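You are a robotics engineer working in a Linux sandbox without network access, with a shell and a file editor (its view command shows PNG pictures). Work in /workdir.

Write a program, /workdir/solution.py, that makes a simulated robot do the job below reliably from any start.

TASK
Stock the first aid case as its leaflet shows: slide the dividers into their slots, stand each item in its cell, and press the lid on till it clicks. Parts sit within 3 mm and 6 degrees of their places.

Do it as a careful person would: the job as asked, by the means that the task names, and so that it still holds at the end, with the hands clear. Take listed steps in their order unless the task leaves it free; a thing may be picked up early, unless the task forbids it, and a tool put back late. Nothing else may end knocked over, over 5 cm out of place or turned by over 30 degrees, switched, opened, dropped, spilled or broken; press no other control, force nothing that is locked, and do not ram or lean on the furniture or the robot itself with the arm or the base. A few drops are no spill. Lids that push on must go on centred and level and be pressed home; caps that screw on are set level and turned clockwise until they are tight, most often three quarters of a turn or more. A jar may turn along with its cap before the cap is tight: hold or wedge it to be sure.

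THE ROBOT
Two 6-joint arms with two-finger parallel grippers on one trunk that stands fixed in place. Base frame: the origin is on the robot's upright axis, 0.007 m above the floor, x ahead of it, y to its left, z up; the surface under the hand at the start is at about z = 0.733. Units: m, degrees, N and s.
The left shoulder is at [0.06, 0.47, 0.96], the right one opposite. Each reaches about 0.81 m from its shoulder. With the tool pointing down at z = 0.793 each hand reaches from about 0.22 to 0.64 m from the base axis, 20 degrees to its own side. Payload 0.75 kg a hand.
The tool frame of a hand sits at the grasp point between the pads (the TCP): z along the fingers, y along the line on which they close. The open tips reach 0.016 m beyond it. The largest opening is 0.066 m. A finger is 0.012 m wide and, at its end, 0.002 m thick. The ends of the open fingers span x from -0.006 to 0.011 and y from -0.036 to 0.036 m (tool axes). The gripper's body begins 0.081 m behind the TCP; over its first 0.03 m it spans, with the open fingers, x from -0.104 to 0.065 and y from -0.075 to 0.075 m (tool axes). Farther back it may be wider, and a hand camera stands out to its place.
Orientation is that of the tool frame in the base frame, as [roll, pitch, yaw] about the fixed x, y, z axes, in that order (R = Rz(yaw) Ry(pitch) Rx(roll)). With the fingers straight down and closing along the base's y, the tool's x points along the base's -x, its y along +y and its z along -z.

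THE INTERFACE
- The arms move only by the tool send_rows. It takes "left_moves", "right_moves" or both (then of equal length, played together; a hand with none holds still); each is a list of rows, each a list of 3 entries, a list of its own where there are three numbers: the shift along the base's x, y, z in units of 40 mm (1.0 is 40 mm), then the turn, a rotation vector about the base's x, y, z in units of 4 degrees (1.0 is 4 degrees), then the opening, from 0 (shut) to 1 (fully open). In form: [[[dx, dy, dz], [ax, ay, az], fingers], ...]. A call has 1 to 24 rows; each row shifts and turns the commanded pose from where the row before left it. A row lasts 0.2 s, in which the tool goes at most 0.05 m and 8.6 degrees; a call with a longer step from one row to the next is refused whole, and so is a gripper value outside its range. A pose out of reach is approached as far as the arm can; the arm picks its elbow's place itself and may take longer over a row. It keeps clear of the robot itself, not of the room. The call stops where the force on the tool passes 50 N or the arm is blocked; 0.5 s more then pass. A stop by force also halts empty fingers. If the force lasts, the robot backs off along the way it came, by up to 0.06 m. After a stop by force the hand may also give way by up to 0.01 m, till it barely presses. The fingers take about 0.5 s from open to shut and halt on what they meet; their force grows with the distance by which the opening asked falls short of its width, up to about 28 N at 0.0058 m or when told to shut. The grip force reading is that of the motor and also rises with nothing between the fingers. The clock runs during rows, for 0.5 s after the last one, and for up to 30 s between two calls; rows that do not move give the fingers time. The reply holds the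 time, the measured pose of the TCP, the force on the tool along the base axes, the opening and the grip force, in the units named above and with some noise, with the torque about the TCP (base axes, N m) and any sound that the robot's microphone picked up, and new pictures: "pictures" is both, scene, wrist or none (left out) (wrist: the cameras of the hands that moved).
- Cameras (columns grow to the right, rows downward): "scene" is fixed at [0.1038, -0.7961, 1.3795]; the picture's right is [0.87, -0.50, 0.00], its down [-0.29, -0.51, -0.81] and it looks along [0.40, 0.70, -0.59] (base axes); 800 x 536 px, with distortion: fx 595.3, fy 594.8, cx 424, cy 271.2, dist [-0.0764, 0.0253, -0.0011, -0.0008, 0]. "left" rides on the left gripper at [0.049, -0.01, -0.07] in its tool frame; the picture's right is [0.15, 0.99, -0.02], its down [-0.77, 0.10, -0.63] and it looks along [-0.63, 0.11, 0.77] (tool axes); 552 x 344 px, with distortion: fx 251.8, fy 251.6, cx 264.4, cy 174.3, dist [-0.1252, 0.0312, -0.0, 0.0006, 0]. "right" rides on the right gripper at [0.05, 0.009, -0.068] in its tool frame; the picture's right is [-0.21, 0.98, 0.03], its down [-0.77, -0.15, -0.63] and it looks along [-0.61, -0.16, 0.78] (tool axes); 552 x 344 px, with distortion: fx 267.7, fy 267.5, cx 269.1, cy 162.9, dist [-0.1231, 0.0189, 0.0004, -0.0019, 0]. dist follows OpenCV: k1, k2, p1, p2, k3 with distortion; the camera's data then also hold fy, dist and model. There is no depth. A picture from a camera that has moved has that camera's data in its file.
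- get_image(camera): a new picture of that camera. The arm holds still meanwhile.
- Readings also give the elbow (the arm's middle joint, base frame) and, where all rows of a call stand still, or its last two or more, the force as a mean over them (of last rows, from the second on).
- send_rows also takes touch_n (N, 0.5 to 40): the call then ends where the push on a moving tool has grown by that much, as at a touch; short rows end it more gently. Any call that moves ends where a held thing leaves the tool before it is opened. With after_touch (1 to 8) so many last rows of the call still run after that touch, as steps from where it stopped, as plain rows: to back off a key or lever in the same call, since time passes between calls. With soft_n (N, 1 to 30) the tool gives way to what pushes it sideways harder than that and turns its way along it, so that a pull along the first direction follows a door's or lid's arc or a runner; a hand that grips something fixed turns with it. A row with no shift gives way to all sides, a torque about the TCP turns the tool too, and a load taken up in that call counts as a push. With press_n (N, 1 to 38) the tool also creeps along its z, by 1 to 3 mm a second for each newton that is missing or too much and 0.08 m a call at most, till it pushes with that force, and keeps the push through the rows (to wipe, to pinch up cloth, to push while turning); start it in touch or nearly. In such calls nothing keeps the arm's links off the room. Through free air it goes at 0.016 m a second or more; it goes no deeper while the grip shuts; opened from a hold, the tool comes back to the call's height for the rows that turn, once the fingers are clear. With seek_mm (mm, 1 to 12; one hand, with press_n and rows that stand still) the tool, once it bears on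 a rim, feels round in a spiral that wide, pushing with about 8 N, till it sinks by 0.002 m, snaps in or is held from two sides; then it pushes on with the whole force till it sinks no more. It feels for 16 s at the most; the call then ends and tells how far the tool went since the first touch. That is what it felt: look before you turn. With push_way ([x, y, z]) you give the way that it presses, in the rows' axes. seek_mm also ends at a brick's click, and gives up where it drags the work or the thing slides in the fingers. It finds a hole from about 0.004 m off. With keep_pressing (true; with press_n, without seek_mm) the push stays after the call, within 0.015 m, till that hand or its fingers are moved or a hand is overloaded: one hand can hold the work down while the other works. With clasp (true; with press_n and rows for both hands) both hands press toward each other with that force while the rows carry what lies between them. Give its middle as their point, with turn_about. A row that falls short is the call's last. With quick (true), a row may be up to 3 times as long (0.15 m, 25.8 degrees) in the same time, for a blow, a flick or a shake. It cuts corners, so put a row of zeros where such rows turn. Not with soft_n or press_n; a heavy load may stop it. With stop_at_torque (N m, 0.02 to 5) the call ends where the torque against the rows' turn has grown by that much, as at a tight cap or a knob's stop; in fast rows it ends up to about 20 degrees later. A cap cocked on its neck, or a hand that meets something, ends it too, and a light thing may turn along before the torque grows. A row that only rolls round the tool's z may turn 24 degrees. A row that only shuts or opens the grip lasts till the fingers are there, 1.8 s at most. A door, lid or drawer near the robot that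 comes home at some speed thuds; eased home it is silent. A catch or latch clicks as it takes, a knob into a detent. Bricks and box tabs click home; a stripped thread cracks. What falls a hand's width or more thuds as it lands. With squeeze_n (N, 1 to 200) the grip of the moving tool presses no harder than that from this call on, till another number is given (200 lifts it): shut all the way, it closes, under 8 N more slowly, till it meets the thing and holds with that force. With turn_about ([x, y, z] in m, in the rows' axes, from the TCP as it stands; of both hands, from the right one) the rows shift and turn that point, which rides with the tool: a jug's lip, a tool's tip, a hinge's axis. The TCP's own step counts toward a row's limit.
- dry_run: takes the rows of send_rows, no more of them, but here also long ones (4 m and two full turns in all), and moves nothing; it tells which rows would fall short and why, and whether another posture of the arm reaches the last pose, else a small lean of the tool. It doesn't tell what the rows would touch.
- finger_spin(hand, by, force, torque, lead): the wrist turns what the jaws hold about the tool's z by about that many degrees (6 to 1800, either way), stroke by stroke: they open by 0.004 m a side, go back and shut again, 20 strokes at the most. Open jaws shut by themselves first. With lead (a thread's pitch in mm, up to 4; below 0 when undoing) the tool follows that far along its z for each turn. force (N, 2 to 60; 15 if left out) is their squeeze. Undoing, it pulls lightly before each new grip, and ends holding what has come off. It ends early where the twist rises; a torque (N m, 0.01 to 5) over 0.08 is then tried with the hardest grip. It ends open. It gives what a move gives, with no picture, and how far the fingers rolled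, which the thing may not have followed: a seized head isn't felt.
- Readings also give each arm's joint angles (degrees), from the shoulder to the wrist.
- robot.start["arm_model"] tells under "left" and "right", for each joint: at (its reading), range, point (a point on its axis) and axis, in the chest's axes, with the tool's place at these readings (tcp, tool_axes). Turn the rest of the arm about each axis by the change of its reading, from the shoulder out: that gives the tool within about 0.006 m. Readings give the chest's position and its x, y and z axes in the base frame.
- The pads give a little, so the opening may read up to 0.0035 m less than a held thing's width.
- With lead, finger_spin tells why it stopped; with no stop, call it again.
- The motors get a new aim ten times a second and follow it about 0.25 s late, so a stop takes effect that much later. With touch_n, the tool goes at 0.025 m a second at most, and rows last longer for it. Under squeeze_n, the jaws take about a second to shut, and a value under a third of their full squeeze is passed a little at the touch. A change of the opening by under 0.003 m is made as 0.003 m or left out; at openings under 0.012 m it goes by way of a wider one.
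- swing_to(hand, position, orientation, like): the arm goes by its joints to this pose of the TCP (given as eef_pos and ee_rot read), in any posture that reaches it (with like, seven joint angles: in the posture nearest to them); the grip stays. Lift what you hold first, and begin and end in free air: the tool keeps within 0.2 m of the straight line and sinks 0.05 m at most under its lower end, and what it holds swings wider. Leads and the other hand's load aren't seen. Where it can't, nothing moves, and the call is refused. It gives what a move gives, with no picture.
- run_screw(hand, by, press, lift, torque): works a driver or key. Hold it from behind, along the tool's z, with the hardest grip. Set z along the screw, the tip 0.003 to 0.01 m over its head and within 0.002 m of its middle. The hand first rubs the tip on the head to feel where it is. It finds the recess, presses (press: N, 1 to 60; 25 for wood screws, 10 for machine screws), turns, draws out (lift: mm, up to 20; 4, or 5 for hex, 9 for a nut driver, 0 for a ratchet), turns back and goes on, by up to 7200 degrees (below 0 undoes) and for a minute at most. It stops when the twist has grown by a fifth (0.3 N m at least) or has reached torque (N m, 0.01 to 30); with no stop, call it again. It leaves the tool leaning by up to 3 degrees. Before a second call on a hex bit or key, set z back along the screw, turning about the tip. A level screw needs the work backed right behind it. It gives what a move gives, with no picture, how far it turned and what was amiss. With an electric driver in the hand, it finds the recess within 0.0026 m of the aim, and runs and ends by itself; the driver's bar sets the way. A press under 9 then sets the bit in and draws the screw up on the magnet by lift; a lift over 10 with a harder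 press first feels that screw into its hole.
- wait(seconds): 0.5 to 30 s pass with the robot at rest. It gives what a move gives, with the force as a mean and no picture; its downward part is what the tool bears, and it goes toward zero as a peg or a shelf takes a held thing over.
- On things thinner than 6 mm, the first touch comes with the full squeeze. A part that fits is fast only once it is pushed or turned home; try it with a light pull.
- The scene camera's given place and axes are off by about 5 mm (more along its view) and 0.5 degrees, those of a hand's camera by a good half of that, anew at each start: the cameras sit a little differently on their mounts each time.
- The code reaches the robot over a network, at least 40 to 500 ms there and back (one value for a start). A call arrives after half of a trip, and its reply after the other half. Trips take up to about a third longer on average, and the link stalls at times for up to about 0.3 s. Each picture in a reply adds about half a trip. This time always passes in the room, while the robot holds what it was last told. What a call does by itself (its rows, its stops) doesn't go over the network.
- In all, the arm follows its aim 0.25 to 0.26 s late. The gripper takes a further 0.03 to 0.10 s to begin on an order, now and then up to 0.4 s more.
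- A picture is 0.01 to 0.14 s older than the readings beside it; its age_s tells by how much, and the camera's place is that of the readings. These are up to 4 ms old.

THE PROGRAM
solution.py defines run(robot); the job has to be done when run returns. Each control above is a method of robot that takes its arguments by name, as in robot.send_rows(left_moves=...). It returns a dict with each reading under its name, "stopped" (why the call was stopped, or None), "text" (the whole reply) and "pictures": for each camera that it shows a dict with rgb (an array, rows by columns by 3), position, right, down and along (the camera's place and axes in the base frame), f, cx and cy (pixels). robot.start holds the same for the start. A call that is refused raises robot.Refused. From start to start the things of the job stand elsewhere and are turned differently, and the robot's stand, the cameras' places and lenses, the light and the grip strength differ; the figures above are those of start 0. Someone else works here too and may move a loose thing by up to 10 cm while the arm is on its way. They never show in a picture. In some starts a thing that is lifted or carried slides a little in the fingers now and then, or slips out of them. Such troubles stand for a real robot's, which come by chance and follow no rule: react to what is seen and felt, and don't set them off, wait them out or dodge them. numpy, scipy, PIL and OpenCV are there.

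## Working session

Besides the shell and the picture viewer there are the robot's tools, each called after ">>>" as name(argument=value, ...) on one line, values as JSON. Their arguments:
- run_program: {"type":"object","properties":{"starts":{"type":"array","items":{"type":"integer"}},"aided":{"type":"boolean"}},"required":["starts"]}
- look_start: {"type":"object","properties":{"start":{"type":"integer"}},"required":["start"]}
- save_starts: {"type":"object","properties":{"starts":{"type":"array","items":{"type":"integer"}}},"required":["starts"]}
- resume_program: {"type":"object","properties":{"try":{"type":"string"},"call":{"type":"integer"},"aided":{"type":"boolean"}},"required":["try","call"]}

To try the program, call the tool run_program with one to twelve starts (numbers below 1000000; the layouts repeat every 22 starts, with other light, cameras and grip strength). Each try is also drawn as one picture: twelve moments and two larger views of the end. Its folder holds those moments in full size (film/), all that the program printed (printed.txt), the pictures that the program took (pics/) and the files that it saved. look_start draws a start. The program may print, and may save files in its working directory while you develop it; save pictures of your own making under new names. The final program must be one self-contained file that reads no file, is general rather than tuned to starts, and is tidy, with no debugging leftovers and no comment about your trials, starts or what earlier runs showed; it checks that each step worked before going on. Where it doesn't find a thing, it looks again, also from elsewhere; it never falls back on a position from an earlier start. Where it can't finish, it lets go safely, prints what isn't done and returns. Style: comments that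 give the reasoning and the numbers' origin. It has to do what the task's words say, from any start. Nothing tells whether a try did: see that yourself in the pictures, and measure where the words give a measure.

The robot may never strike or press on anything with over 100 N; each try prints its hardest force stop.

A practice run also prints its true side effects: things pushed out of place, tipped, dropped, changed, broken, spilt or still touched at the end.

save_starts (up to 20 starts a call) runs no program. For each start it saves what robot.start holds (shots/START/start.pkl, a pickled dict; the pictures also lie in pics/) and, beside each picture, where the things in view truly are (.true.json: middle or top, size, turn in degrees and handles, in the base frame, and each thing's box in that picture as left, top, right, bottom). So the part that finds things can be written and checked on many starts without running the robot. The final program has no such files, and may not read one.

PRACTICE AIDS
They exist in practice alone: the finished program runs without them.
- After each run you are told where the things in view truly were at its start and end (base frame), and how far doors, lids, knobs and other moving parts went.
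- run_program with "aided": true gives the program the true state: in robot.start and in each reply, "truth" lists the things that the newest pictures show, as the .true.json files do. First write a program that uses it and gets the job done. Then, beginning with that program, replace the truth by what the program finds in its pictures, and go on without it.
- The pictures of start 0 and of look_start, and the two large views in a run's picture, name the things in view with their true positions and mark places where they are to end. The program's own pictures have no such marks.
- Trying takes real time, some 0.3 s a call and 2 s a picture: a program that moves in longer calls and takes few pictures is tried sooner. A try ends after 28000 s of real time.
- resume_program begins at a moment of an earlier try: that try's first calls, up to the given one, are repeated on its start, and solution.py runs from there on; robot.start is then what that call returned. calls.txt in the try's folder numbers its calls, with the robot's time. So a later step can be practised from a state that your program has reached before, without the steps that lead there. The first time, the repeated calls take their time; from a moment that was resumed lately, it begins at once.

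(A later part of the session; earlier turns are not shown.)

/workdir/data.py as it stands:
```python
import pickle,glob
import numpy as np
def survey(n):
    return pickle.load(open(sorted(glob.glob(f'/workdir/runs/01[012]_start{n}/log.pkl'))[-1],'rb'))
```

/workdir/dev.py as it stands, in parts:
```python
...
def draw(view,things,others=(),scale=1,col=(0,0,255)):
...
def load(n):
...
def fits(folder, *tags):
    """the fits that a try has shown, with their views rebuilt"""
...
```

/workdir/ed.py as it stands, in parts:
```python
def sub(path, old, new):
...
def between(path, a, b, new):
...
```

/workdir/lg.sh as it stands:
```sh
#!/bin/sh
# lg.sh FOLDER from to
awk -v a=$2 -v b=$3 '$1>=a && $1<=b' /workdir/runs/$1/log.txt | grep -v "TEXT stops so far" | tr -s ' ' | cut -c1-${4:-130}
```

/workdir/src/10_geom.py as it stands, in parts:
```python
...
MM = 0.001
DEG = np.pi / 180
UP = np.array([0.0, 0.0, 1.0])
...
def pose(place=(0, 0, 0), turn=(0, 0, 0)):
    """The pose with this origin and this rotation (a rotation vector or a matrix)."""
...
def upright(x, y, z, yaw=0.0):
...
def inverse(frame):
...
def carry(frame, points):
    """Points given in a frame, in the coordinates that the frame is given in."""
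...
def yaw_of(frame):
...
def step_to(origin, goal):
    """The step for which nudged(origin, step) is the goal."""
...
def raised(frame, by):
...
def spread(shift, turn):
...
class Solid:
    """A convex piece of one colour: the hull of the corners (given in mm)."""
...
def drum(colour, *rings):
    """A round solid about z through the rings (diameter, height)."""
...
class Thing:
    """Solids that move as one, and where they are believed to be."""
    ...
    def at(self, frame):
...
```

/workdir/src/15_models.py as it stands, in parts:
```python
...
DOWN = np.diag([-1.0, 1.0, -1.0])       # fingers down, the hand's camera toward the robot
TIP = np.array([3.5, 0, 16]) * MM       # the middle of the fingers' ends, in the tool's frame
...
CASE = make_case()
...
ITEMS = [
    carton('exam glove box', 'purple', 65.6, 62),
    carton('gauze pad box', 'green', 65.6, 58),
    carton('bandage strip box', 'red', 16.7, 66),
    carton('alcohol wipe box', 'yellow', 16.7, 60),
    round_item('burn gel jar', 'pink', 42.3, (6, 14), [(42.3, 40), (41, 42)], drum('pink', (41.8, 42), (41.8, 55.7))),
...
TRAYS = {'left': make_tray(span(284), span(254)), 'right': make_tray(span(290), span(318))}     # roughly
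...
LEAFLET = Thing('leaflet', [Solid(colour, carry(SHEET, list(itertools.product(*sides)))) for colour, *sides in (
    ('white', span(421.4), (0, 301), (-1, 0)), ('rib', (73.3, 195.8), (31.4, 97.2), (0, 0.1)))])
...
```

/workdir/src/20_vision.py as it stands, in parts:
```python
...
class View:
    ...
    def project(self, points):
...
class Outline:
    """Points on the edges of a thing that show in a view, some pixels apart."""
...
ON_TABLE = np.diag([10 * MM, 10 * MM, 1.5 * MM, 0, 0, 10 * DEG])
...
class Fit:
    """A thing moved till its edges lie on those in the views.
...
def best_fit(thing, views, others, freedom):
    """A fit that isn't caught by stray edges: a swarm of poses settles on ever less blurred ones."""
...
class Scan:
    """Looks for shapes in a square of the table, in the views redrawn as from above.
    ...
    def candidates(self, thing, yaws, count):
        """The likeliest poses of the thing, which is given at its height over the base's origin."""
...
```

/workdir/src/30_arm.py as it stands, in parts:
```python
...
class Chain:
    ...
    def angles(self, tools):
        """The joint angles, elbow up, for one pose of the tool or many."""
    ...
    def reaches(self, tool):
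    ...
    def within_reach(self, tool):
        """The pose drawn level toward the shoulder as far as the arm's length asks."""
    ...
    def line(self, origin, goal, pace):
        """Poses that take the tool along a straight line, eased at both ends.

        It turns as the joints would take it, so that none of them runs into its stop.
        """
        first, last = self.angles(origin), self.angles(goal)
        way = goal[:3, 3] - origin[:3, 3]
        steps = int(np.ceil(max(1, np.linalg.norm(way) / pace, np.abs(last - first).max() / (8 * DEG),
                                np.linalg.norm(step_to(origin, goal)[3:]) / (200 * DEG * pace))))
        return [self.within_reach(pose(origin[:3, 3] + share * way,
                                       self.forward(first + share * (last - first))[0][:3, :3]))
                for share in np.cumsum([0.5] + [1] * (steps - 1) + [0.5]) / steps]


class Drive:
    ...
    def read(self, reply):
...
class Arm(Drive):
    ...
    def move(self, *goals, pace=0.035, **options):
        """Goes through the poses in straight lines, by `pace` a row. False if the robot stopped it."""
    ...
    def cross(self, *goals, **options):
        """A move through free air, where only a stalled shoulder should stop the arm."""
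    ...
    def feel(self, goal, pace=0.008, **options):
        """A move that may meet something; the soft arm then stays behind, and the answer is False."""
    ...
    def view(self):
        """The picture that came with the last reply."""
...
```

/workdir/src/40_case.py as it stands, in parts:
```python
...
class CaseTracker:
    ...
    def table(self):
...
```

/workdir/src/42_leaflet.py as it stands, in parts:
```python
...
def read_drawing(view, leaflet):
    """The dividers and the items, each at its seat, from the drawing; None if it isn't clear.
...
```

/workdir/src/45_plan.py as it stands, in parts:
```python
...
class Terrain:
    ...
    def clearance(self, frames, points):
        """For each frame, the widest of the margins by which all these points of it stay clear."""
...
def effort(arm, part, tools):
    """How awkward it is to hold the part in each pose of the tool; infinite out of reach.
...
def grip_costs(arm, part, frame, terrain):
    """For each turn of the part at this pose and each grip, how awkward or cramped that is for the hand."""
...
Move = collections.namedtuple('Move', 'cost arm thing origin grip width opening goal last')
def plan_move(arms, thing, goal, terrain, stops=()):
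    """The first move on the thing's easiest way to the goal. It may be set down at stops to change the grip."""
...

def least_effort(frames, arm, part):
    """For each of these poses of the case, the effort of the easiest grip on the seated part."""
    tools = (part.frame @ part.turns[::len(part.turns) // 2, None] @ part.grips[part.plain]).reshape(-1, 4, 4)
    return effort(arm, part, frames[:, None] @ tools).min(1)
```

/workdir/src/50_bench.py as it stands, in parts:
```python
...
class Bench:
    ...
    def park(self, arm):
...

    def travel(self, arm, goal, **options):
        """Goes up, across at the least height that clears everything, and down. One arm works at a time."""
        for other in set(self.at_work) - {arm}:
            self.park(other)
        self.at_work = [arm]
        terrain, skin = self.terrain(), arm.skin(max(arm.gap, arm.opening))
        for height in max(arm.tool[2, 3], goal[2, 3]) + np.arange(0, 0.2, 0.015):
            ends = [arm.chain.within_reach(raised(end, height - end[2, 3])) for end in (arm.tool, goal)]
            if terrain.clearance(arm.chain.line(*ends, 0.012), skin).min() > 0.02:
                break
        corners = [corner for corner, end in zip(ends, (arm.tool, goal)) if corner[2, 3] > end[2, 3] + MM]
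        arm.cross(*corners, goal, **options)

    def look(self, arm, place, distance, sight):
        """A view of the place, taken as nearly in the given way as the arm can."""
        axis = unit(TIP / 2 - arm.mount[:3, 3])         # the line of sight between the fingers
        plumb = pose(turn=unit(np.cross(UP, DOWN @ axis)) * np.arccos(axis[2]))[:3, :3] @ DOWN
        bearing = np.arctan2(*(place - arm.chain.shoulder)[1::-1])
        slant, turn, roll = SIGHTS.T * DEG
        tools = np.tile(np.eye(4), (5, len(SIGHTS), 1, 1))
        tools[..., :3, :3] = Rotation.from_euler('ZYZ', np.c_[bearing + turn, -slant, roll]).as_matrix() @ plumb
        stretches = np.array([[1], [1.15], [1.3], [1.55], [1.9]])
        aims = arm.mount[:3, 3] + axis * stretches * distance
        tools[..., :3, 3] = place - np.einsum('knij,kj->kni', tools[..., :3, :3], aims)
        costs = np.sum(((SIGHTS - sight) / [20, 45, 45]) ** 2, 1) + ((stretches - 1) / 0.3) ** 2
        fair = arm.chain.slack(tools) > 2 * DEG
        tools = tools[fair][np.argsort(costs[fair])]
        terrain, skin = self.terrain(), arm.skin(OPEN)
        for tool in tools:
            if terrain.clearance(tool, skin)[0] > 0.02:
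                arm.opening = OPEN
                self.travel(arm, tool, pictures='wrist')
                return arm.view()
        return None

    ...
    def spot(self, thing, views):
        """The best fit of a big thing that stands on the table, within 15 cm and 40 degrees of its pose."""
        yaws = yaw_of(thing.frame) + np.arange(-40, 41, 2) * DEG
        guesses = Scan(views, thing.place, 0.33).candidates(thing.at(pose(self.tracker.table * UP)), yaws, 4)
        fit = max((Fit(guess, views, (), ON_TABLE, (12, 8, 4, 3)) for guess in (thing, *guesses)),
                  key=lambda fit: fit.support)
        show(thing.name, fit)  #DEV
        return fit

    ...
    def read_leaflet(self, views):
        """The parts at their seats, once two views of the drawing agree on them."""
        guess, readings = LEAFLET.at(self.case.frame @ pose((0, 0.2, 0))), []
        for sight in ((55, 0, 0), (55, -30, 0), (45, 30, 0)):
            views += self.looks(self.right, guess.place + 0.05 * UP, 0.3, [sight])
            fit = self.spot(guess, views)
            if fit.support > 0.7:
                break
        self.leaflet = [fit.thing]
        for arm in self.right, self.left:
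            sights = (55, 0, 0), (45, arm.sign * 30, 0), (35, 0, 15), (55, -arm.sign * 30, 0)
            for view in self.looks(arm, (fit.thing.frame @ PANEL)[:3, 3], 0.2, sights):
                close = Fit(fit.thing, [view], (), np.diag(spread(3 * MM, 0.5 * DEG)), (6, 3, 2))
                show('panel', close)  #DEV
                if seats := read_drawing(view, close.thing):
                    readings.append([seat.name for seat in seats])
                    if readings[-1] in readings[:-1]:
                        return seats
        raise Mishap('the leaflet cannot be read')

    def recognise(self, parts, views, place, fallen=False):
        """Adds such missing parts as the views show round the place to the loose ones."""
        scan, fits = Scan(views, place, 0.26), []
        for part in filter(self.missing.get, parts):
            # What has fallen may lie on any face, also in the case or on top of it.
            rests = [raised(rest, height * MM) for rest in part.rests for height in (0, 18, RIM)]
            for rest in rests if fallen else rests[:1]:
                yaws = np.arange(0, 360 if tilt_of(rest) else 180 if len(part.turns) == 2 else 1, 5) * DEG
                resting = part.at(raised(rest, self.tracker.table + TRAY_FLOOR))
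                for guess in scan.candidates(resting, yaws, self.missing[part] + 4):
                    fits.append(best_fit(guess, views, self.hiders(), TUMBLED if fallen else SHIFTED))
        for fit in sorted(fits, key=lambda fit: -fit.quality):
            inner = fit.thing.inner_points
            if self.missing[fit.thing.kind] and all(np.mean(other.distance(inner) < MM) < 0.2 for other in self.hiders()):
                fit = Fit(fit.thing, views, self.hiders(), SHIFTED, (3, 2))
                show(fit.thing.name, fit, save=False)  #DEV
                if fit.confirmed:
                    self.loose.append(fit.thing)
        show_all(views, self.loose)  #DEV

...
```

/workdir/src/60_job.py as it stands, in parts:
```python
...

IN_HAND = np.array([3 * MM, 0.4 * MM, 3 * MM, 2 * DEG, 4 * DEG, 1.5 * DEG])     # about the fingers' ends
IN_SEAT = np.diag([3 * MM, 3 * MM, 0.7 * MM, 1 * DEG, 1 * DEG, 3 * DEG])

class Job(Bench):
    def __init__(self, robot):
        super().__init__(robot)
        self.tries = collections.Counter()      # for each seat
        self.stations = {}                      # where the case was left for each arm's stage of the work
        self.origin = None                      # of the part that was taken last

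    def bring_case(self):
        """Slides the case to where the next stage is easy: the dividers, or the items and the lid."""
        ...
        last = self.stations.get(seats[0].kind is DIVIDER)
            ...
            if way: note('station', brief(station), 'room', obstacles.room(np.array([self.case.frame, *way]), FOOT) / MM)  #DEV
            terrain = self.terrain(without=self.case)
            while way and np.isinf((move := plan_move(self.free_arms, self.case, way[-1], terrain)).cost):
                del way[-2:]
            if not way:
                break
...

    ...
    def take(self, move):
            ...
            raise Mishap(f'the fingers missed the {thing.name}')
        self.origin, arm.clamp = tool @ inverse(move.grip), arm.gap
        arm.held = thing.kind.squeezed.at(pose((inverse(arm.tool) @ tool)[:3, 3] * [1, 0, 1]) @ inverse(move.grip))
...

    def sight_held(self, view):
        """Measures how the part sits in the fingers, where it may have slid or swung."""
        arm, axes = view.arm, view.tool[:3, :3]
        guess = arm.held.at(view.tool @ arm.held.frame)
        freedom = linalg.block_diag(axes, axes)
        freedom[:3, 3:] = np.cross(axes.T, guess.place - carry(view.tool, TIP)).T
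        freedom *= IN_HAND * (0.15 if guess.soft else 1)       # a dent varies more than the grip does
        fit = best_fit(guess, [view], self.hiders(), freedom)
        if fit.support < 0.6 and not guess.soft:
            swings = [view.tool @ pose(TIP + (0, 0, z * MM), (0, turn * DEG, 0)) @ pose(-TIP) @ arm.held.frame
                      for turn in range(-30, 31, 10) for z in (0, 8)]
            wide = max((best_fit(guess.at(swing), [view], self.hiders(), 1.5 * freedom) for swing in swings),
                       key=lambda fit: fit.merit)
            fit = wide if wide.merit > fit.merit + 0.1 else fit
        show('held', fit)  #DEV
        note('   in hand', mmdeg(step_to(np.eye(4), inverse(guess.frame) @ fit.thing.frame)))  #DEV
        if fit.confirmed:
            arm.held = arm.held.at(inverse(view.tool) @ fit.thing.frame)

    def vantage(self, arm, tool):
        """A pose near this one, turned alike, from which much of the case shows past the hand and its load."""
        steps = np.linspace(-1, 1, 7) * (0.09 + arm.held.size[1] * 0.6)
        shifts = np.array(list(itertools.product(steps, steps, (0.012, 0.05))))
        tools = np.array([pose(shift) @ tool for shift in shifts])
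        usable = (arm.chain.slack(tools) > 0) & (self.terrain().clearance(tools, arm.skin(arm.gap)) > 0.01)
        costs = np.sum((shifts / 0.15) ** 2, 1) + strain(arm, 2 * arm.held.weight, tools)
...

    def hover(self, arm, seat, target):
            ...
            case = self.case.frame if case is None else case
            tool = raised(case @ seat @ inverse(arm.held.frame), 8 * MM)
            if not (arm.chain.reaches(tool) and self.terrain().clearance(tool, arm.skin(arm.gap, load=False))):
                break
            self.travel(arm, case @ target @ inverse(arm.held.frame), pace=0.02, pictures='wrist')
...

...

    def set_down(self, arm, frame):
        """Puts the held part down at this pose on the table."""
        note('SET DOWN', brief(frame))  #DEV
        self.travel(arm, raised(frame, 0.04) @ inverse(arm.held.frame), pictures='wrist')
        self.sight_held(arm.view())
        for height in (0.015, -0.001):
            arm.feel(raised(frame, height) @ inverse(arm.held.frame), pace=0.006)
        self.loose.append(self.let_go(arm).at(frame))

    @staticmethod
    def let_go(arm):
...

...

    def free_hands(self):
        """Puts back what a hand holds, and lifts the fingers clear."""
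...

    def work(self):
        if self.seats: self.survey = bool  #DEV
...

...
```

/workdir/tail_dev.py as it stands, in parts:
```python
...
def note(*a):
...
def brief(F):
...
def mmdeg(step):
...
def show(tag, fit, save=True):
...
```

View /workdir/v/a.png

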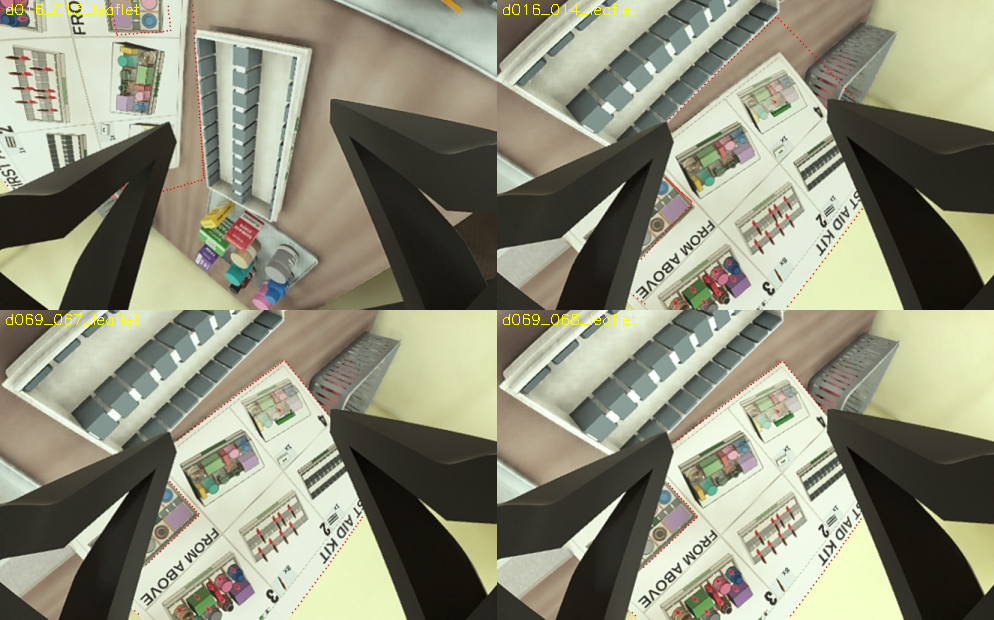

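```bash
cd /workdir && cat > t_leaf3.py <<'EOF'
from dev import *
import glob
for fo in sorted(sum((glob.glob(f'runs/{a}*/fits.pkl') for a in sys.argv[1:]), [])):
    out = []; seen = set()
    for f in fits(fo[5:-9], 'leaflet', 'tray'):
        if (f.tag, f.views[0].arm.side) in seen: continue
        seen.add((f.tag, f.views[0].arm.side))
        thing = LEAFLET if f.tag == 'leaflet' else TRAYS[f.views[0].arm.side]
        case = [g for g in pickle.load(open(fo, 'rb')) if g['tag'] == 'case' and g['call'] < f.call][-1]['frame']; case = upright(*case[:3, 3], yaw_of(case))
        g = case @ pose((0, .2, 0) if f.tag == 'leaflet' else (-.31 if f.views[0].arm.side == 'left' else .31, -.05, 0))
        t0 = time.process_time()
        gs = Scan(f.views, g[:3, 3], .33).candidates(thing.at(pose(case[2, 3] * UP)), yaw_of(g) + np.arange(-40, 41, 2) * DEG, 24)
        s = np.array([Fit(x, f.views, [CASE.at(case)], ON_TABLE, (12, 8, 4, 3)).support for x in gs])
        out.append('%s %d %.2f(%.2f) %.0fs' % (f.tag[0], np.argmax(s > s.max() - .04), s.max(), f.support, time.process_time() - t0))
        if len(seen) == 3: break
    print(fo[5:-9], *out, sep=' | ')
EOF
python3 t_leaf3.py 030 033 2>&1 | tail -20; grep -h "leaflet misfit" runs/03[03]*/log.txt runs/025*/log.txt | awk '{printf "%s ", $4}'
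```

```text
030_start12 | l 0 0.92(0.92) 3s | t 0 0.79(0.79) 1s | t 0 0.71(0.72) 1s
030_start62 | l 0 0.93(0.92) 3s | t 0 0.83(0.83) 1s | t 0 0.80(0.79) 1s
030_start71 | l 0 0.93(0.93) 2s | t 8 0.70(0.58) 1s | t 0 0.72(0.72) 1s
030_start72 | l 0 0.88(0.88) 3s | t 2 0.64(0.89) 1s | t 0 0.69(0.69) 1s
033_start73 | l 0 0.83(0.83) 3s | t 0 0.86(0.86) 1s | t 0 0.59(0.59) 1s
033_start74 | l 1 0.90(0.90) 2s | t 1 0.65(0.65) 1s | t 0 0.76(0.76) 1s
033_start75 | l 0 0.92(0.92) 2s | t 7 0.56(0.74) 1s | t 0 0.45(0.47) 1s
033_start76 | l 0 0.81(0.81) 2s | t 0 0.66(0.65) 1s | t 0 0.60(0.58) 1s
033_start77 | l 2 0.93(0.93) 3s | t 0 0.90(0.90) 1s | t 0 0.74(0.74) 1s
033_start78 | l 0 0.89(0.89) 2s | t 2 0.65(0.60) 1s | t 0 0.69(0.68) 1s
033_start79 | l 7 0.84(0.34) 3s | t 0 0.88(0.87) 1s | t 1 0.57(0.58) 1s
033_start80 | l 0 0.87(0.87) 3s | t 0 0.83(0.83) 1s | t 0 0.65(0.64) 1s
0.093 0.095 0.039 0.044 0.074 0.076 0.064 0.088 0.166 0.175 0.034 0.073 0.113 0.095 0.046 0.070 0.146 0.124 0.063 0.067 1.099 1.035 1.009 0.898 1.006 0.933 1.124 1.031 0.205 0.370 0.462 0.392 0.545 0.375 0.362 0.456 0.103 0.236 0.023 0.021 0.091 0.095 0.039 0.047 0.072 0.077 0.065 0.055 
```

```bash
cd /workdir && cat > /tmp/e4.py <<'EOF'
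import sys; sys.path.insert(0,'/workdir')
from ed import *
sub('src/50_bench.py', "yaws, 4)\n        fit = max((Fit(guess, views, (), ON_TABLE,", "yaws, 24)\n        fit = max((Fit(guess, views, [self.case], ON_TABLE,")
sub('src/50_bench.py', "if seats := read_drawing(view, close.thing):", "if close.support > 0.6 and (seats := read_drawing(view, close.thing)):")
# travel
between('src/50_bench.py', "    def travel(", "    def look(", '''    def has_room(self, arm, tool):
        return arm.chain.reaches(tool) and self.terrain().clearance(tool, arm.skin(arm.gap, load=False))[0] > 0

    def travel(self, arm, goal, **options):
        """Goes up, across at the least height that clears everything, and down. One arm works at a time."""
        for other in set(self.at_work) - {arm}:
            self.park(other)
        self.at_work = [arm]
        terrain, skin = self.terrain(), arm.skin(max(arm.gap, arm.opening))
        slip = 0.015 if arm.held else 0         # with the margin, as far as a load can slide down in the fingers
        for height in max(arm.tool[2, 3], goal[2, 3]) + np.arange(0, 0.2, 0.015):
            ends = [arm.chain.within_reach(raised(end, height - end[2, 3])) for end in (arm.tool, goal)]
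            if terrain.clearance(raised(arm.chain.line(*ends, 0.012), -slip), skin).min() > 0.02:
                break
        corners = [corner for corner, end in zip(ends, (arm.tool, goal)) if corner[2, 3] > end[2, 3] + MM]
        arm.cross(*corners, goal, **options)

''')
sub('src/30_arm.py', '''        It turns as the joints would take it, so that none of them runs into its stop.
        """
        first, last = self.angles(origin), self.angles(goal)
        way = goal[:3, 3] - origin[:3, 3]
        steps = int(np.ceil(max(1, np.linalg.norm(way) / pace, np.abs(last - first).max() / (8 * DEG),
''', '''        It turns as the joints would take it, so that none of them runs into its stop, and it never sinks fast.
        """
        first, last = self.angles(origin), self.angles(goal)
        way = goal[:3, 3] - origin[:3, 3]
        steps = int(np.ceil(max(1, np.linalg.norm(way) / pace, -way[2] / 0.016, np.abs(last - first).max() / (8 * DEG),
''')
sub('src/50_bench.py', "if fit.confirmed:\n                    self.loose.append(fit.thing)", "if fit.confirmed and (fallen or fit.support > 0.55):\n                    self.loose.append(fit.thing)")
sub('src/60_job.py', '''            tool = raised(case @ seat @ inverse(arm.held.frame), 8 * MM)
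            if not (arm.chain.reaches(tool) and self.terrain().clearance(tool, arm.skin(arm.gap, load=False))):
''', '''            if not self.has_room(arm, raised(case @ seat @ inverse(arm.held.frame), 8 * MM)):
''')
between('src/60_job.py', "    def sight_held(", "    def vantage(", '''    def sight_held(self, view):
        """Measures how the part sits in the fingers, where it may have slid down or swung.

        One view leaves some doubt, so a greater change is believed only if it fits clearly better.
        """
        arm, axes, hiders = view.arm, view.tool[:3, :3], self.hiders()
        if arm.held.soft:       # its dent varies more than its place does
            return
        guess = arm.held.at(view.tool @ arm.held.frame)
        freedom = linalg.block_diag(axes, axes)
        freedom[:3, 3:] = np.cross(axes.T, guess.place - carry(view.tool, TIP)).T
        fits = [(Fit(guess, [view], hiders, freedom * UNMOVED, (4, 3, 2)), 0.1 * (guess.kind in ITEMS)),
                (best_fit(guess, [view], hiders, freedom * SLID), 0)]
        if fits[1][0].support < 0.6:
            frames = [raised(guess.frame, -drop * MM) for drop in (8, 16, 24, 32)]
            frames += [view.tool @ pose(TIP + (0, 0, z * MM), (0, turn * DEG, 0)) @ pose(-TIP) @ arm.held.frame
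                       for turn in range(-30, 31, 10) for z in (0, 8)]
            fits += [(best_fit(guess.at(frame), [view], hiders, 1.5 * freedom * SLID), -0.1) for frame in frames]
        fit = max(fits, key=lambda entry: entry[0].merit + entry[1])[0]
        show('held', fit)  #DEV
        note('   in hand', mmdeg(step_to(np.eye(4), inverse(guess.frame) @ fit.thing.frame)))  #DEV
        if fit.confirmed:
            arm.held = arm.held.at(inverse(view.tool) @ fit.thing.frame)

''')
sub('src/60_job.py', "IN_HAND = np.array([3 * MM, 0.4 * MM, 3 * MM, 2 * DEG, 4 * DEG, 1.5 * DEG])     # about the fingers' ends\n",
'''# By how much a held part may be off, about the fingers' ends, if it has stayed as gripped and if it hasn't.
UNMOVED = np.array([0.7, 0.4, 0.7, 0.6, 0.8, 0.8]) * spread(MM, DEG)
SLID = np.array([3, 0.4, 3, 2, 4, 1.5]) * spread(MM, DEG)
''')
# put back
between('src/60_job.py', "    def free_hands(", "    def work(", '''    def put_back(self, arm):
        """Where it was taken. If it has swung too far for that, the hand goes back as it came."""
        frame, tool = self.taken_from
        if not self.has_room(arm, raised(frame, 8 * MM) @ inverse(arm.held.frame)):
            feet = [carry(stand, arm.held.corners)[:, 2].min() for stand in (frame, tool @ arm.held.frame)]
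            frame = raised(tool, max(0, feet[0] - feet[1])) @ arm.held.frame
        self.set_down(arm, frame)

    def free_hands(self):
        """Puts back what a hand holds, and lifts the fingers clear."""
        for arm in self.arms:
            if arm.held:
                self.put_back(arm)
            elif arm.tool[2, 3] < self.tracker.table + 0.11:
                self.let_go(arm)

''')
between('src/60_job.py', "    def set_down(", "    @staticmethod", '''    def set_down(self, arm, frame):
        """Puts the held part down at this pose on the table."""
        note('SET DOWN', brief(frame))  #DEV
        tool = frame @ inverse(arm.held.frame)
        self.travel(arm, raised(tool, 0.04))
        for height in (0.015, -0.001):
            arm.feel(raised(tool, height), pace=0.006)
        self.loose.append(self.let_go(arm).at(frame))

''')
sub('src/60_job.py', "self.origin, arm.clamp = tool @ inverse(move.grip), arm.gap", "self.taken_from, arm.clamp = (tool @ inverse(move.grip), tool), arm.gap")
sub('src/60_job.py', "self.origin = None                      # of the part that was taken last", "self.taken_from = None                  # the poses of part and tool at the last grip")
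# slide
sub('src/60_job.py', '''            terrain = self.terrain(without=self.case)
            while way and np.isinf((move := plan_move(self.free_arms, self.case, way[-1], terrain)).cost):
                del way[-2:]
''', '''            terrain = self.terrain(without=self.case)
            while way and np.isinf((move := plan_haul(self.free_arms, self.case, way, terrain)).cost):
                del way[-2:]
''')
sub('src/45_plan.py', '''def least_effort(''', '''def plan_haul(arms, case, way, terrain):
    """The move that takes the case along the whole way most easily."""
    costs = np.array([grip_costs(arm, case, case.frame, terrain)
                      + np.max([effort(arm, case, (frame @ case.turns)[:, None] @ case.grips) for frame in way], 0)
                      for arm in arms])
    arm, turn, grip = np.unravel_index(costs.argmin(), costs.shape)
    return Move(costs.min(), arms[arm], case, case.frame @ case.turns[turn], case.grips[grip], case.widths[grip],
                case.openings[grip], way[-1] @ case.turns[turn], True)


def least_effort(''')
EOF
python3 /tmp/e4.py && ./build.sh dev && grep -h " fit .*\(divider\|box\|jar\|bottle\|can\|bandage\|lid\) (" runs/033*/log.txt runs/030*/log.txt | awk '$1<90 {print $(NF-2)}' | sort | uniq -c | head -12 | tr '\n' ' '
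python3 - <<'EOF'
import glob,re,numpy as np,collections
D=collections.defaultdict(list)
for f in glob.glob('/workdir/runs/03[03]*/log.txt')+glob.glob('/workdir/runs/025*/log.txt'):
    last=None
    for l in open(f):
        w=l.split()
        if len(w)>2 and w[1]=='take': last=' '.join(w[2:4])
        if len(w)>2 and w[1]=='SEAT' and last and last.startswith(w[2]):
            v=np.array(l[l.index('[')+1:l.index(']')].split(),float); D[last if w[2]!='divider' else 'divider'].append(v[:3]); last=None
for k,v in D.items():
    v=np.array(v); n=np.linalg.norm(v,axis=1); print(k,len(v),'mean',v.mean(0).round(1),'sd',v.std(0).round(1),'>1.8: %d >2.0: %d >2.3: %d'%((n>1.8).sum(),(n>2).sum(),(n>2.3).sum()))
EOF
```

```text
2125 solution.py
      1 s0.56       3 s0.57       3 s0.60       1 s0.61       2 s0.62       4 s0.63       5 s0.64       3 s0.65       6 s0.66       1 s0.67       2 s0.68       6 s0.69 divider 116 mean [-0.2  0.6 -0. ] sd [0.4 0.4 0.1] >1.8: 2 >2.0: 1 >2.3: 0
exam glove 15 mean [-0.   0.2 -0.3] sd [0.9 0.7 0.4] >1.8: 2 >2.0: 1 >2.3: 1
iodine bottle 15 mean [ 0.1 -0.1  0.1] sd [0.4 0.6 0.1] >1.8: 0 >2.0: 0 >2.3: 0
cotton ball 15 mean [ 0.2 -0.  -0.2] sd [0.9 1.2 0.2] >1.8: 2 >2.0: 2 >2.3: 1
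cold spray 15 mean [-0.5  0.  -0.5] sd [0.5 1.1 0.2] >1.8: 3 >2.0: 3 >2.3: 0
alcohol wipe 19 mean [-0.4  0.3  0. ] sd [1.6 0.8 0.2] >1.8: 6 >2.0: 6 >2.3: 5
eye wash 14 mean [-0.1  0.1  0.1] sd [0.7 1.  0.2] >1.8: 1 >2.0: 1 >2.3: 1
burn gel 15 mean [ 0.2 -0.3  0.1] sd [0.7 0.5 0.2] >1.8: 0 >2.0: 0 >2.3: 0
bandage strip 14 mean [-0.2 -0.  -0.1] sd [1.3 0.7 0.3] >1.8: 4 >2.0: 2 >2.3: 1
gauze pad 16 mean [-0.4  0.1 -0.2] sd [0.9 0.8 0.4] >1.8: 3 >2.0: 2 >2.3: 0
elastic bandage 14 mean [ 0.5  0.2 -0.2] sd [1.1 2.  0.3] >1.8: 7 >2.0: 7 >2.3: 5
```

```bash
cd /workdir && ./lg.sh 033_start76 391 403 | grep "fit eye" | head -8; cat > t_snap.py <<'EOF'
"""true shifts of the items in the case between taking the lid and the end; and measured against true offsets before it"""
import sys, pickle, glob, re, numpy as np
np.set_printoptions(precision=1, suppress=True, linewidth=200)
DIV = np.array([(-50, 35.1), (0, 35.1), (50, 35.1), (100, 35.1), (-75, -35.1), (-25, -35.1), (0, -35.1), (75, -35.1)]) @ [1, 1j]
SEATS = dict(exa=-87.5 + 35.1j, iod=-25 + 35.1j, eye=-100 - 35.1j, bur=-50 - 35.1j, ban=-12.5 - 35.1j, gau=37.5 - 35.1j, ela=100 - 35.1j, cot=25 + 35.1j)
def offsets(T):
    c = [t for t in T if t['name'] == 'first aid case'][0]; z = lambda t: (complex(*t['centre'][:2]) - complex(*c['centre'][:2])) * 1000
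    D = np.array([z(t) for t in T if 'divider' in t['name']])
    r = min((np.exp(-1j * np.radians(c['yaw'] + d + h)) for d in np.linspace(-.5, .5, 21) for h in (0, 180)), key=lambda r: (np.abs(D[:, None] * r - DIV - .3j).min(1) ** 2).sum())
    e = D[:, None] * r - DIV; e = e[np.arange(len(D)), np.abs(e).argmin(1)].mean(); e = e.real + 1j * np.clip(e.imag - .3, -.5, .5) / 2
    return {t['name'][:3]: z(t) * r - e - SEATS[t['name'][:3]] for t in T if t['name'][:3] in SEATS}
f = lambda z: '%.1f,%.1f' % (z.real, z.imag)
if __name__ == '__main__':
  V = []
  for fo in sorted(sum((glob.glob(f'runs/{a}*') for a in sys.argv[1:]), [])):
    log = open(fo + '/log.txt').read(); m = re.findall(r'(\d+) take lid', log)
    if not m: continue
    st, R = pickle.load(open(fo + '/replies.pkl', 'rb')); a, b = offsets(R[int(m[0]) - 1][2]['truth']), offsets(R[-1][2]['truth'])
    seen = {n[:3]: complex(*map(float, v.split()[:2])) for n, v in re.findall(r'SEAT ([a-z ]+) \[(.*?)\]', log)}
    print(fo[5:], 'shift', *('%s %s' % (k, f(b[k] - a[k])) for k in a if k in b and abs(b[k] - a[k]) > 1.3), '| end', *('%s %s' % (k, f(v)) for k, v in b.items() if abs(v) > 2), '| seen-true', *('%s %s' % (k, f(seen[k] - (a[k] + b[k]) / 2)) for k in a if k in b and abs(seen[k] - (a[k] + b[k]) / 2) > 1))
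EOF
python3 t_snap.py 033 2>&1 | tail
```

```text
394 fit eye wash bottle (376.1 289.7 739.4 y-1.8 t0.0) s0.42 c0.70 n460
398 fit eye wash bottle (377.8 288.3 736.3 y-1.8 t0.0) s0.43 c0.74 n458
402 fit eye wash bottle (370.4 286.3 736.5 y1.3 t0.0) s0.42 c0.72 n486
402 fit eye wash bottle (386.6 318.3 739.0 y0.5 t0.0) s0.31 c0.31 n412
402 fit eye wash bottle (396.3 316.1 756.6 y-113.7 t93.7) s0.75 c0.96 n458
033_start73 shift iod 1.0,-0.9 | end eye 0.8,-2.0 bur -1.0,-1.8 | seen-true ela -2.6,-1.8
033_start74 shift | end | seen-true ela 0.1,-1.7
033_start75 shift | end gau -1.7,1.5 | seen-true eye 0.3,2.1 ela -1.3,-1.8 exa 1.2,0.4
033_start77 shift | end | seen-true
033_start78 shift | end | seen-true ela -2.0,-0.7 exa 0.1,-1.1 iod -1.0,0.3
033_start79 shift | end ela -0.5,-2.2 | seen-true ela -2.1,-0.7 iod -1.1,-0.0
033_start80 shift | end bur -1.1,-1.9 ela -0.0,2.1 exa -2.5,1.0 | seen-true ela -0.5,-1.8 exa 1.1,0.3 iod 1.4,-0.3
```

```bash
cd /workdir && sed -i 's/(fallen or fit.support > 0.55)/(fallen or fit.support > 0.5)/' src/50_bench.py && cat > t_b3.py <<'EOF'
from dev import *
import glob
from t_snap import offsets
ims = []
for fo in sorted(glob.glob('runs/033*/fits.pkl')):
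    k = 0
    for f in fits(fo[5:-9], 'after'):
        if f.name != 'elastic bandage' or k > 1 or len(f.views) > 1: continue
        k += 1; v = f.views[-1]; e = offsets(f.truth)['ela']
        true = ITEMS[6].squeezed.at(pose((.1 + e.real * MM, -.0351 + e.imag * MM, .006)))
        im = draw(v, [ITEMS[6].squeezed.at(f.frame)], f.others, 3); o = Outline(v, true, f.others)
        for u in o.pixels: cv2.circle(im, tuple(np.round((u + .5) * 3 - .5).astype(int).tolist()), 1, (255, 0, 0), -1)
        c = (v.project(true.middle) * 3).astype(int); h = int(.042 * 250 * 3 / np.linalg.norm(true.middle - v.eye))
        ims.append(cv2.resize(cv2.getRectSubPix(im, (2 * h, 2 * h), tuple(map(float, c))), (280, 280), interpolation=cv2.INTER_CUBIC))
ims = (ims + [ims[0] * 0] * 15)[:15]
cv2.imwrite('v/a.png', np.vstack([np.hstack(ims[i:i + 5]) for i in (0, 5, 10)]))
EOF
python3 t_b3.py 2>&1 | tail -3; for s in 75 79 80; do c=$(grep "take elastic" runs/033_start$s/log.txt | head -1 | awk '{print $1}'); python3 tk.py 033_start$s elastic $((c+13)) $((c+26)) | grep "\] t" | awk '{print $1,$4,$(NF-4),$(NF-3),$(NF-2)}' | tr '\n' ';'; echo; ./lg.sh 033_start$s $((c+1)) $((c+26)) | grep "mine\|feel\|settle" | sed 's/truth.*mine/mine/' | cut -d' ' -f1-6 | tr '\n' ';'; echo; done
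```

```text
392 g24/0 [100, -35, 91];393 g24/0 [100, -35, 72];394 g24/0 [100, -35, 51];395 g24/0 [103, -34, 40];396 g24/0 [103, -34, 39];397 g24/0 [103, -35, 39];398 g24/0 [103, -35, 39];399 g24/0 [103, -35, 39];400 g52/53 [102, -36, 33];401 g52/53 [102, -36, 33];402 g66/66 [102, -36, 33];403 g66/66 [102, -36, 33];404 g66/66 [102, -36, 33];405 g66/66 [102, -36, 33];
383 feel [ 0.1 0.5 -0.5;390 mine [ 99.6 -36.4 114.2];392 feel [-0.3 -0.8 1.4 -0.1;393 feel [-0.7 -0.4 1. -0.1;394 feel [-1. -0.6 0.6 -0.;394 mine [ 99.8 -35.8 49.1];395 feel [ 2.3 -0.7 6.3;396 settle [ 1.5 -0.7 5.3;397 settle [ 2. -1. 5.;398 settle [ 1.6 -1.2 4.6;399 settle [ 1.4 -1. 4.9;402 mine [102.9 -37.6 33.4] tilt;403 mine [102.5 -37.5 33.1] tilt;404 mine [-87.3 35.3 37.1] tilt;404 mine [-24.7 34.4 41.2] tilt;404 mine [26.7 34.9 33.7] tilt;404 mine [74.6 35. 41.9] tilt;404 mine [110.8 35.6 35.9] tilt;404 mine [-100.2 -34.8 40.1] tilt;404 mine [-48.8 -35.9 33.8] tilt;404 mine [-13.2 -36.7 38.8] tilt;404 mine [ 34.6 -33.7 34.8];404 mine [100.7 -37.2 33.1] tilt;405 mine [ 34.6 -33.7 34.6];
448 g28/0 [101, -36, 49];449 g28/0 [102, -36, 33];450 g24/0 [100, -35, 31];451 g24/0 [100, -35, 32];452 g24/0 [100, -37, 33];453 g53/53 [100, -37, 32];454 g53/53 [100, -37, 32];455 g66/66 [100, -37, 32];456 g66/66 [100, -37, 32];457 g66/66 [100, -37, 32];458 g66/66 [100, -37, 32];459 g66/66 [100, -37, 32];460 g26/26 [100, -37, 32];461 g26/26 [100, -37, 32];
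439 feel [-0.7 0.2 -1.3 0.2;444 mine [101.2 -35.5 113.6] tilt;446 feel [-0.4 -0.7 0.2 0.1;447 feel [ 0.5 0.1 -0.7;448 feel [ 1. -0.5 -0.5;448 mine [101. -35.2 48.1] tilt;449 feel [ 1.5 -0.1 -0.6;450 settle [-0.6 1.3 -3. 0.2;451 settle [-0.5 1. -2.3 0.3;452 settle [ 0.6 -0.4 -0.1;455 mine [101.6 -34.8 33.3] tilt;456 mine [-87.9 35.2 36.7] tilt;456 mine [-25.9 35.5 41.1] tilt;456 mine [24.7 35.1 33.7] tilt;456 mine [74.5 35.6 42.2] tilt;456 mine [111.3 35.2 36. ];456 mine [-101.3 -35.2 40. ];456 mine [-49.7 -36.2 33.9] tilt;456 mine [-13.1 -34. 39. ];456 mine [ 37.2 -34.7 35.;456 mine [ 96.9 -37.4 33.3];457 mine [ 97.9 -37.9 32.6];
447 g24/0 [-99, 35, 70];448 g24/0 [-99, 35, 49];449 g24/0 [-100, 34, 32];450 g24/0 [-99, 34, 33];451 g53/53 [-100, 34, 32];452 g53/53 [-100, 34, 32];453 g66/66 [-100, 34, 32];454 g66/66 [-100, 34, 32];455 g66/66 [-100, 34, 32];456 g66/66 [-100, 34, 32];457 g26/26 [-100, 34, 32];458 g26/26 [-100, 34, 32];459 g26/26 [-100, 34, 32];460 g16/0 [-100, 34, 32];
438 feel [-0.4 0.1 -0. -0.;444 mine [100.1 -35.5 113.7] tilt;446 feel [-0.1 -0.2 -0. -0.;447 feel [-0.3 -0.2 0.3 -0.;448 feel [-0. -0.4 -0.3 -0.;448 mine [ 99.8 -35.1 48.1];449 feel [-1. 0.7 -0.7 0.2;450 settle [-0.5 -0.1 0. 0.2;453 mine [101. -34.7 33.7] tilt;454 mine [-88.9 36.4 37. ];454 mine [-24.4 35.1 41.2] tilt;454 mine [25.2 34.8 33.5] tilt;454 mine [74.3 35.3 41.9] tilt;454 mine [113.6 35.8 36.1] tilt;454 mine [-98.4 -34.9 39.7] tilt;454 mine [-51. -36.5 33.9] tilt;454 mine [-11.5 -35.7 38.9] tilt;454 mine [ 38.3 -33.2 35.;454 mine [ 99.5 -34.8 33.5];459 feel [ 0.2 0. 0.2;
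```

View /workdir/v/a.png

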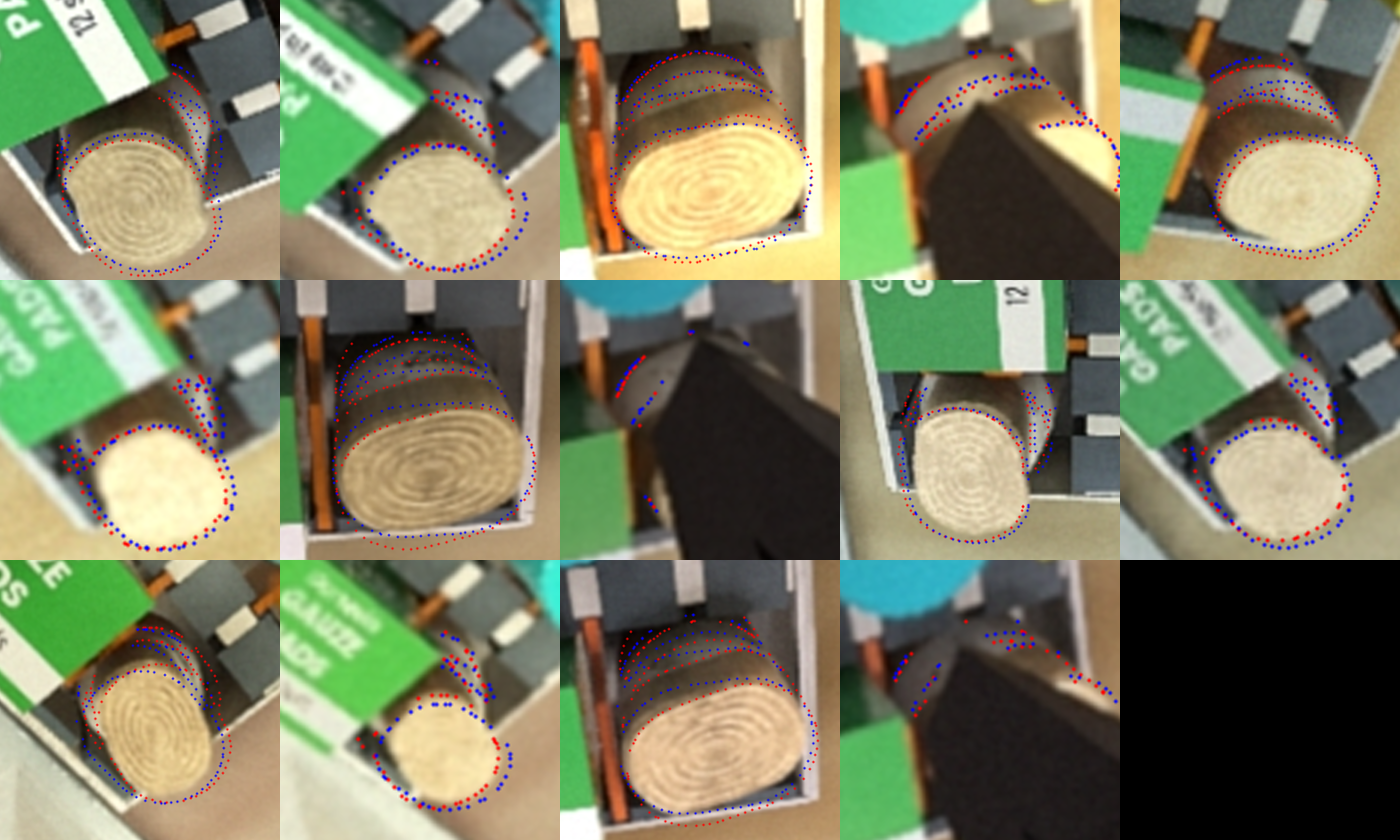

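```bash
cd /workdir && cat > t_b4.py <<'EOF'
from dev import *
import glob
from t_snap import offsets
data = []
for fo in sorted(glob.glob('runs/03[03]*/fits.pkl') + glob.glob('runs/025*/fits.pkl')):
    for f in fits(fo[5:-9], 'after'):
        if f.name == 'elastic bandage' and 'ela' in offsets(f.truth):
            f.e = offsets(f.truth)['ela']; f.first = not any(g.folder == f.folder for g in data); data.append(f)
def oval(w, L, H, low, z0):
    top = drum('beige', (w, z0), (w, H)).corners / MM; d = np.array([(L - w) / 2, 0, 0])
    return Thing('b', [Solid('beige', [*top - d, *top + d])] + low(w, d, z0))
def hid(w, d, z0):
    c = drum('beige', (w, z0), (w, z0 - 1)).corners / MM
    return [Solid('hidden', [*c - d, *c + d, *drum('beige', (41.6, 0), (41.6, 10)).corners / MM])]
old = lambda w, d, z0: list(ITEMS[6].solids[1:])
np.set_printoptions(precision=2)
for label, L, H, low, z0, ws in (('now', 44, 55, old, 34.8, [32]), ('old', 42, 55, old, 34.8, [26, 29, 32, 36]), ('hid', 42, 55, hid, 45, [29]), ('hid', 42, 55, hid, 45, [26, 29, 32, 36]), ('hid', 43, 54, hid, 45, [26, 28, 30, 33]), ('hid', 42, 54, hid, 45, [26, 28, 30, 33]), ('hid', 41, 54, hid, 45, [26, 28, 30, 33])):
    E = []; shapes = [oval(w, L, H, low, z0) for w in ws]
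    for f in data:
        g = upright(.1, -.0351, .006, yaw_of(f.guess))
        fs = [best_fit(s.at(g), f.views, f.others, IN_SEAT * [1, 1, 1, .3, .3, 1]) for s in shapes]; k = np.argmax([b.support for b in fs]); b = fs[k]
        m = b.thing.middle / MM; E.append([m[0] - 100 - f.e.real, m[1] + 35.1 - f.e.imag, b.support, ws[k], f.first, b.count, b.colouring])
    E = np.array(E); F = E[E[:, 4] > 0]
    print(label, L, H, len(E), 'rms', np.sqrt((E[:, :2] ** 2).mean(0)), 'first', np.sqrt((F[:, :2] ** 2).mean(0)), 'mean', E[:, :2].mean(0), 's %.2f min %.2f c %.2f' % (E[:, 2].mean(), E[:, 2].min(), E[:, 6].min()), F[:, 3].astype(int))
EOF
python3 t_b4.py 2>&1 | tail
```

```text
now 44 55 54 rms [1.67 1.78] first [1.34 1.72] mean [-0.55 -0.04] s 0.59 min 0.46 c 0.71 [32 32 32 32 32 32 32 32 32 32 32 32 32]
old 42 55 54 rms [1.15 1.47] first [0.91 1.33] mean [-0.73  0.19] s 0.66 min 0.56 c 0.65 [26 29 29 26 26 29 26 29 29 29 29 26 29]
hid 42 55 54 rms [1.24 0.88] first [1.43 1.22] mean [-0.72  0.26] s 0.71 min 0.27 c 0.54 [29 29 29 29 29 29 29 29 29 29 29 29 29]
hid 42 55 54 rms [1.34 0.98] first [1.64 1.16] mean [-0.97  0.26] s 0.72 min 0.45 c 0.54 [26 29 29 26 26 29 29 29 32 26 29 26 26]
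hid 43 54 54 rms [1.06 1.2 ] first [1.38 1.09] mean [-0.39  0.05] s 0.72 min 0.41 c 0.54 [28 33 30 30 30 30 30 30 30 26 28 26 26]
hid 42 54 54 rms [0.92 0.88] first [1.28 0.9 ] mean [-0.24  0.14] s 0.74 min 0.40 c 0.49 [28 30 30 30 28 30 30 30 28 26 30 26 26]
hid 41 54 54 rms [0.72 0.91] first [0.88 1.08] mean [-0.07  0.06] s 0.76 min 0.44 c 0.49 [28 30 30 28 28 30 28 30 30 28 30 26 28]
```

```bash
cd /workdir && python3 - <<'EOF'
import re
s=open('/workdir/t_b4.py').read()
s=re.sub(r"for label, L, H, low, z0, ws in .*:\n", "for label, L, H, low, z0, ws in [('h', L, H, hid, z0, [w]) for L, H, z0, w in ((41,54,45,28),(41,54,45,29),(41,54,45,30),(40,54,45,29),(41,53,45,29),(41,54,50,29),(41,54,38,29),(40.5,54.5,45,28.5))]:\n", s)
s=s.replace(", F[:, 3].astype(int))", ", z0, ws, 'max %.1f' % np.linalg.norm(E[:, :2], axis=1).max())")
open('/workdir/t_b4.py','w').write(s)
EOF
python3 t_b4.py 2>&1 | tail
```

```text
h 41 54 54 rms [0.68 0.98] first [0.67 1.17] mean [-0.15  0.01] s 0.73 min 0.39 c 0.50 45 [28] max 2.5
h 41 54 54 rms [0.68 0.97] first [0.79 1.27] mean [-0.07  0.03] s 0.73 min 0.17 c 0.51 45 [29] max 2.4
h 41 54 54 rms [0.77 1.1 ] first [0.89 1.39] mean [-0.01 -0.01] s 0.71 min 0.00 c 0.52 45 [30] max 4.5
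h 40 54 54 rms [0.67 0.91] first [0.68 1.09] mean [-0.14  0.02] s 0.72 min 0.00 c 0.50 45 [29] max 2.4
h 41 53 54 rms [0.96 1.07] first [1.29 1.33] mean [0.52 0.03] s 0.74 min 0.40 c 0.49 45 [29] max 2.3
h 41 54 54 rms [0.82 1.15] first [1.06 1.16] mean [-0.13  0.02] s 0.72 min 0.00 c 0.40 50 [29] max 5.0
h 41 54 54 rms [0.8  0.92] first [1.03 1.17] mean [-0.08  0.12] s 0.73 min 0.29 c 0.64 38 [29] max 2.5
h 40.5 54.5 54 rms [0.81 0.92] first [0.66 1.02] mean [-0.46  0.07] s 0.73 min 0.00 c 0.51 45 [28.5] max 2.7
```

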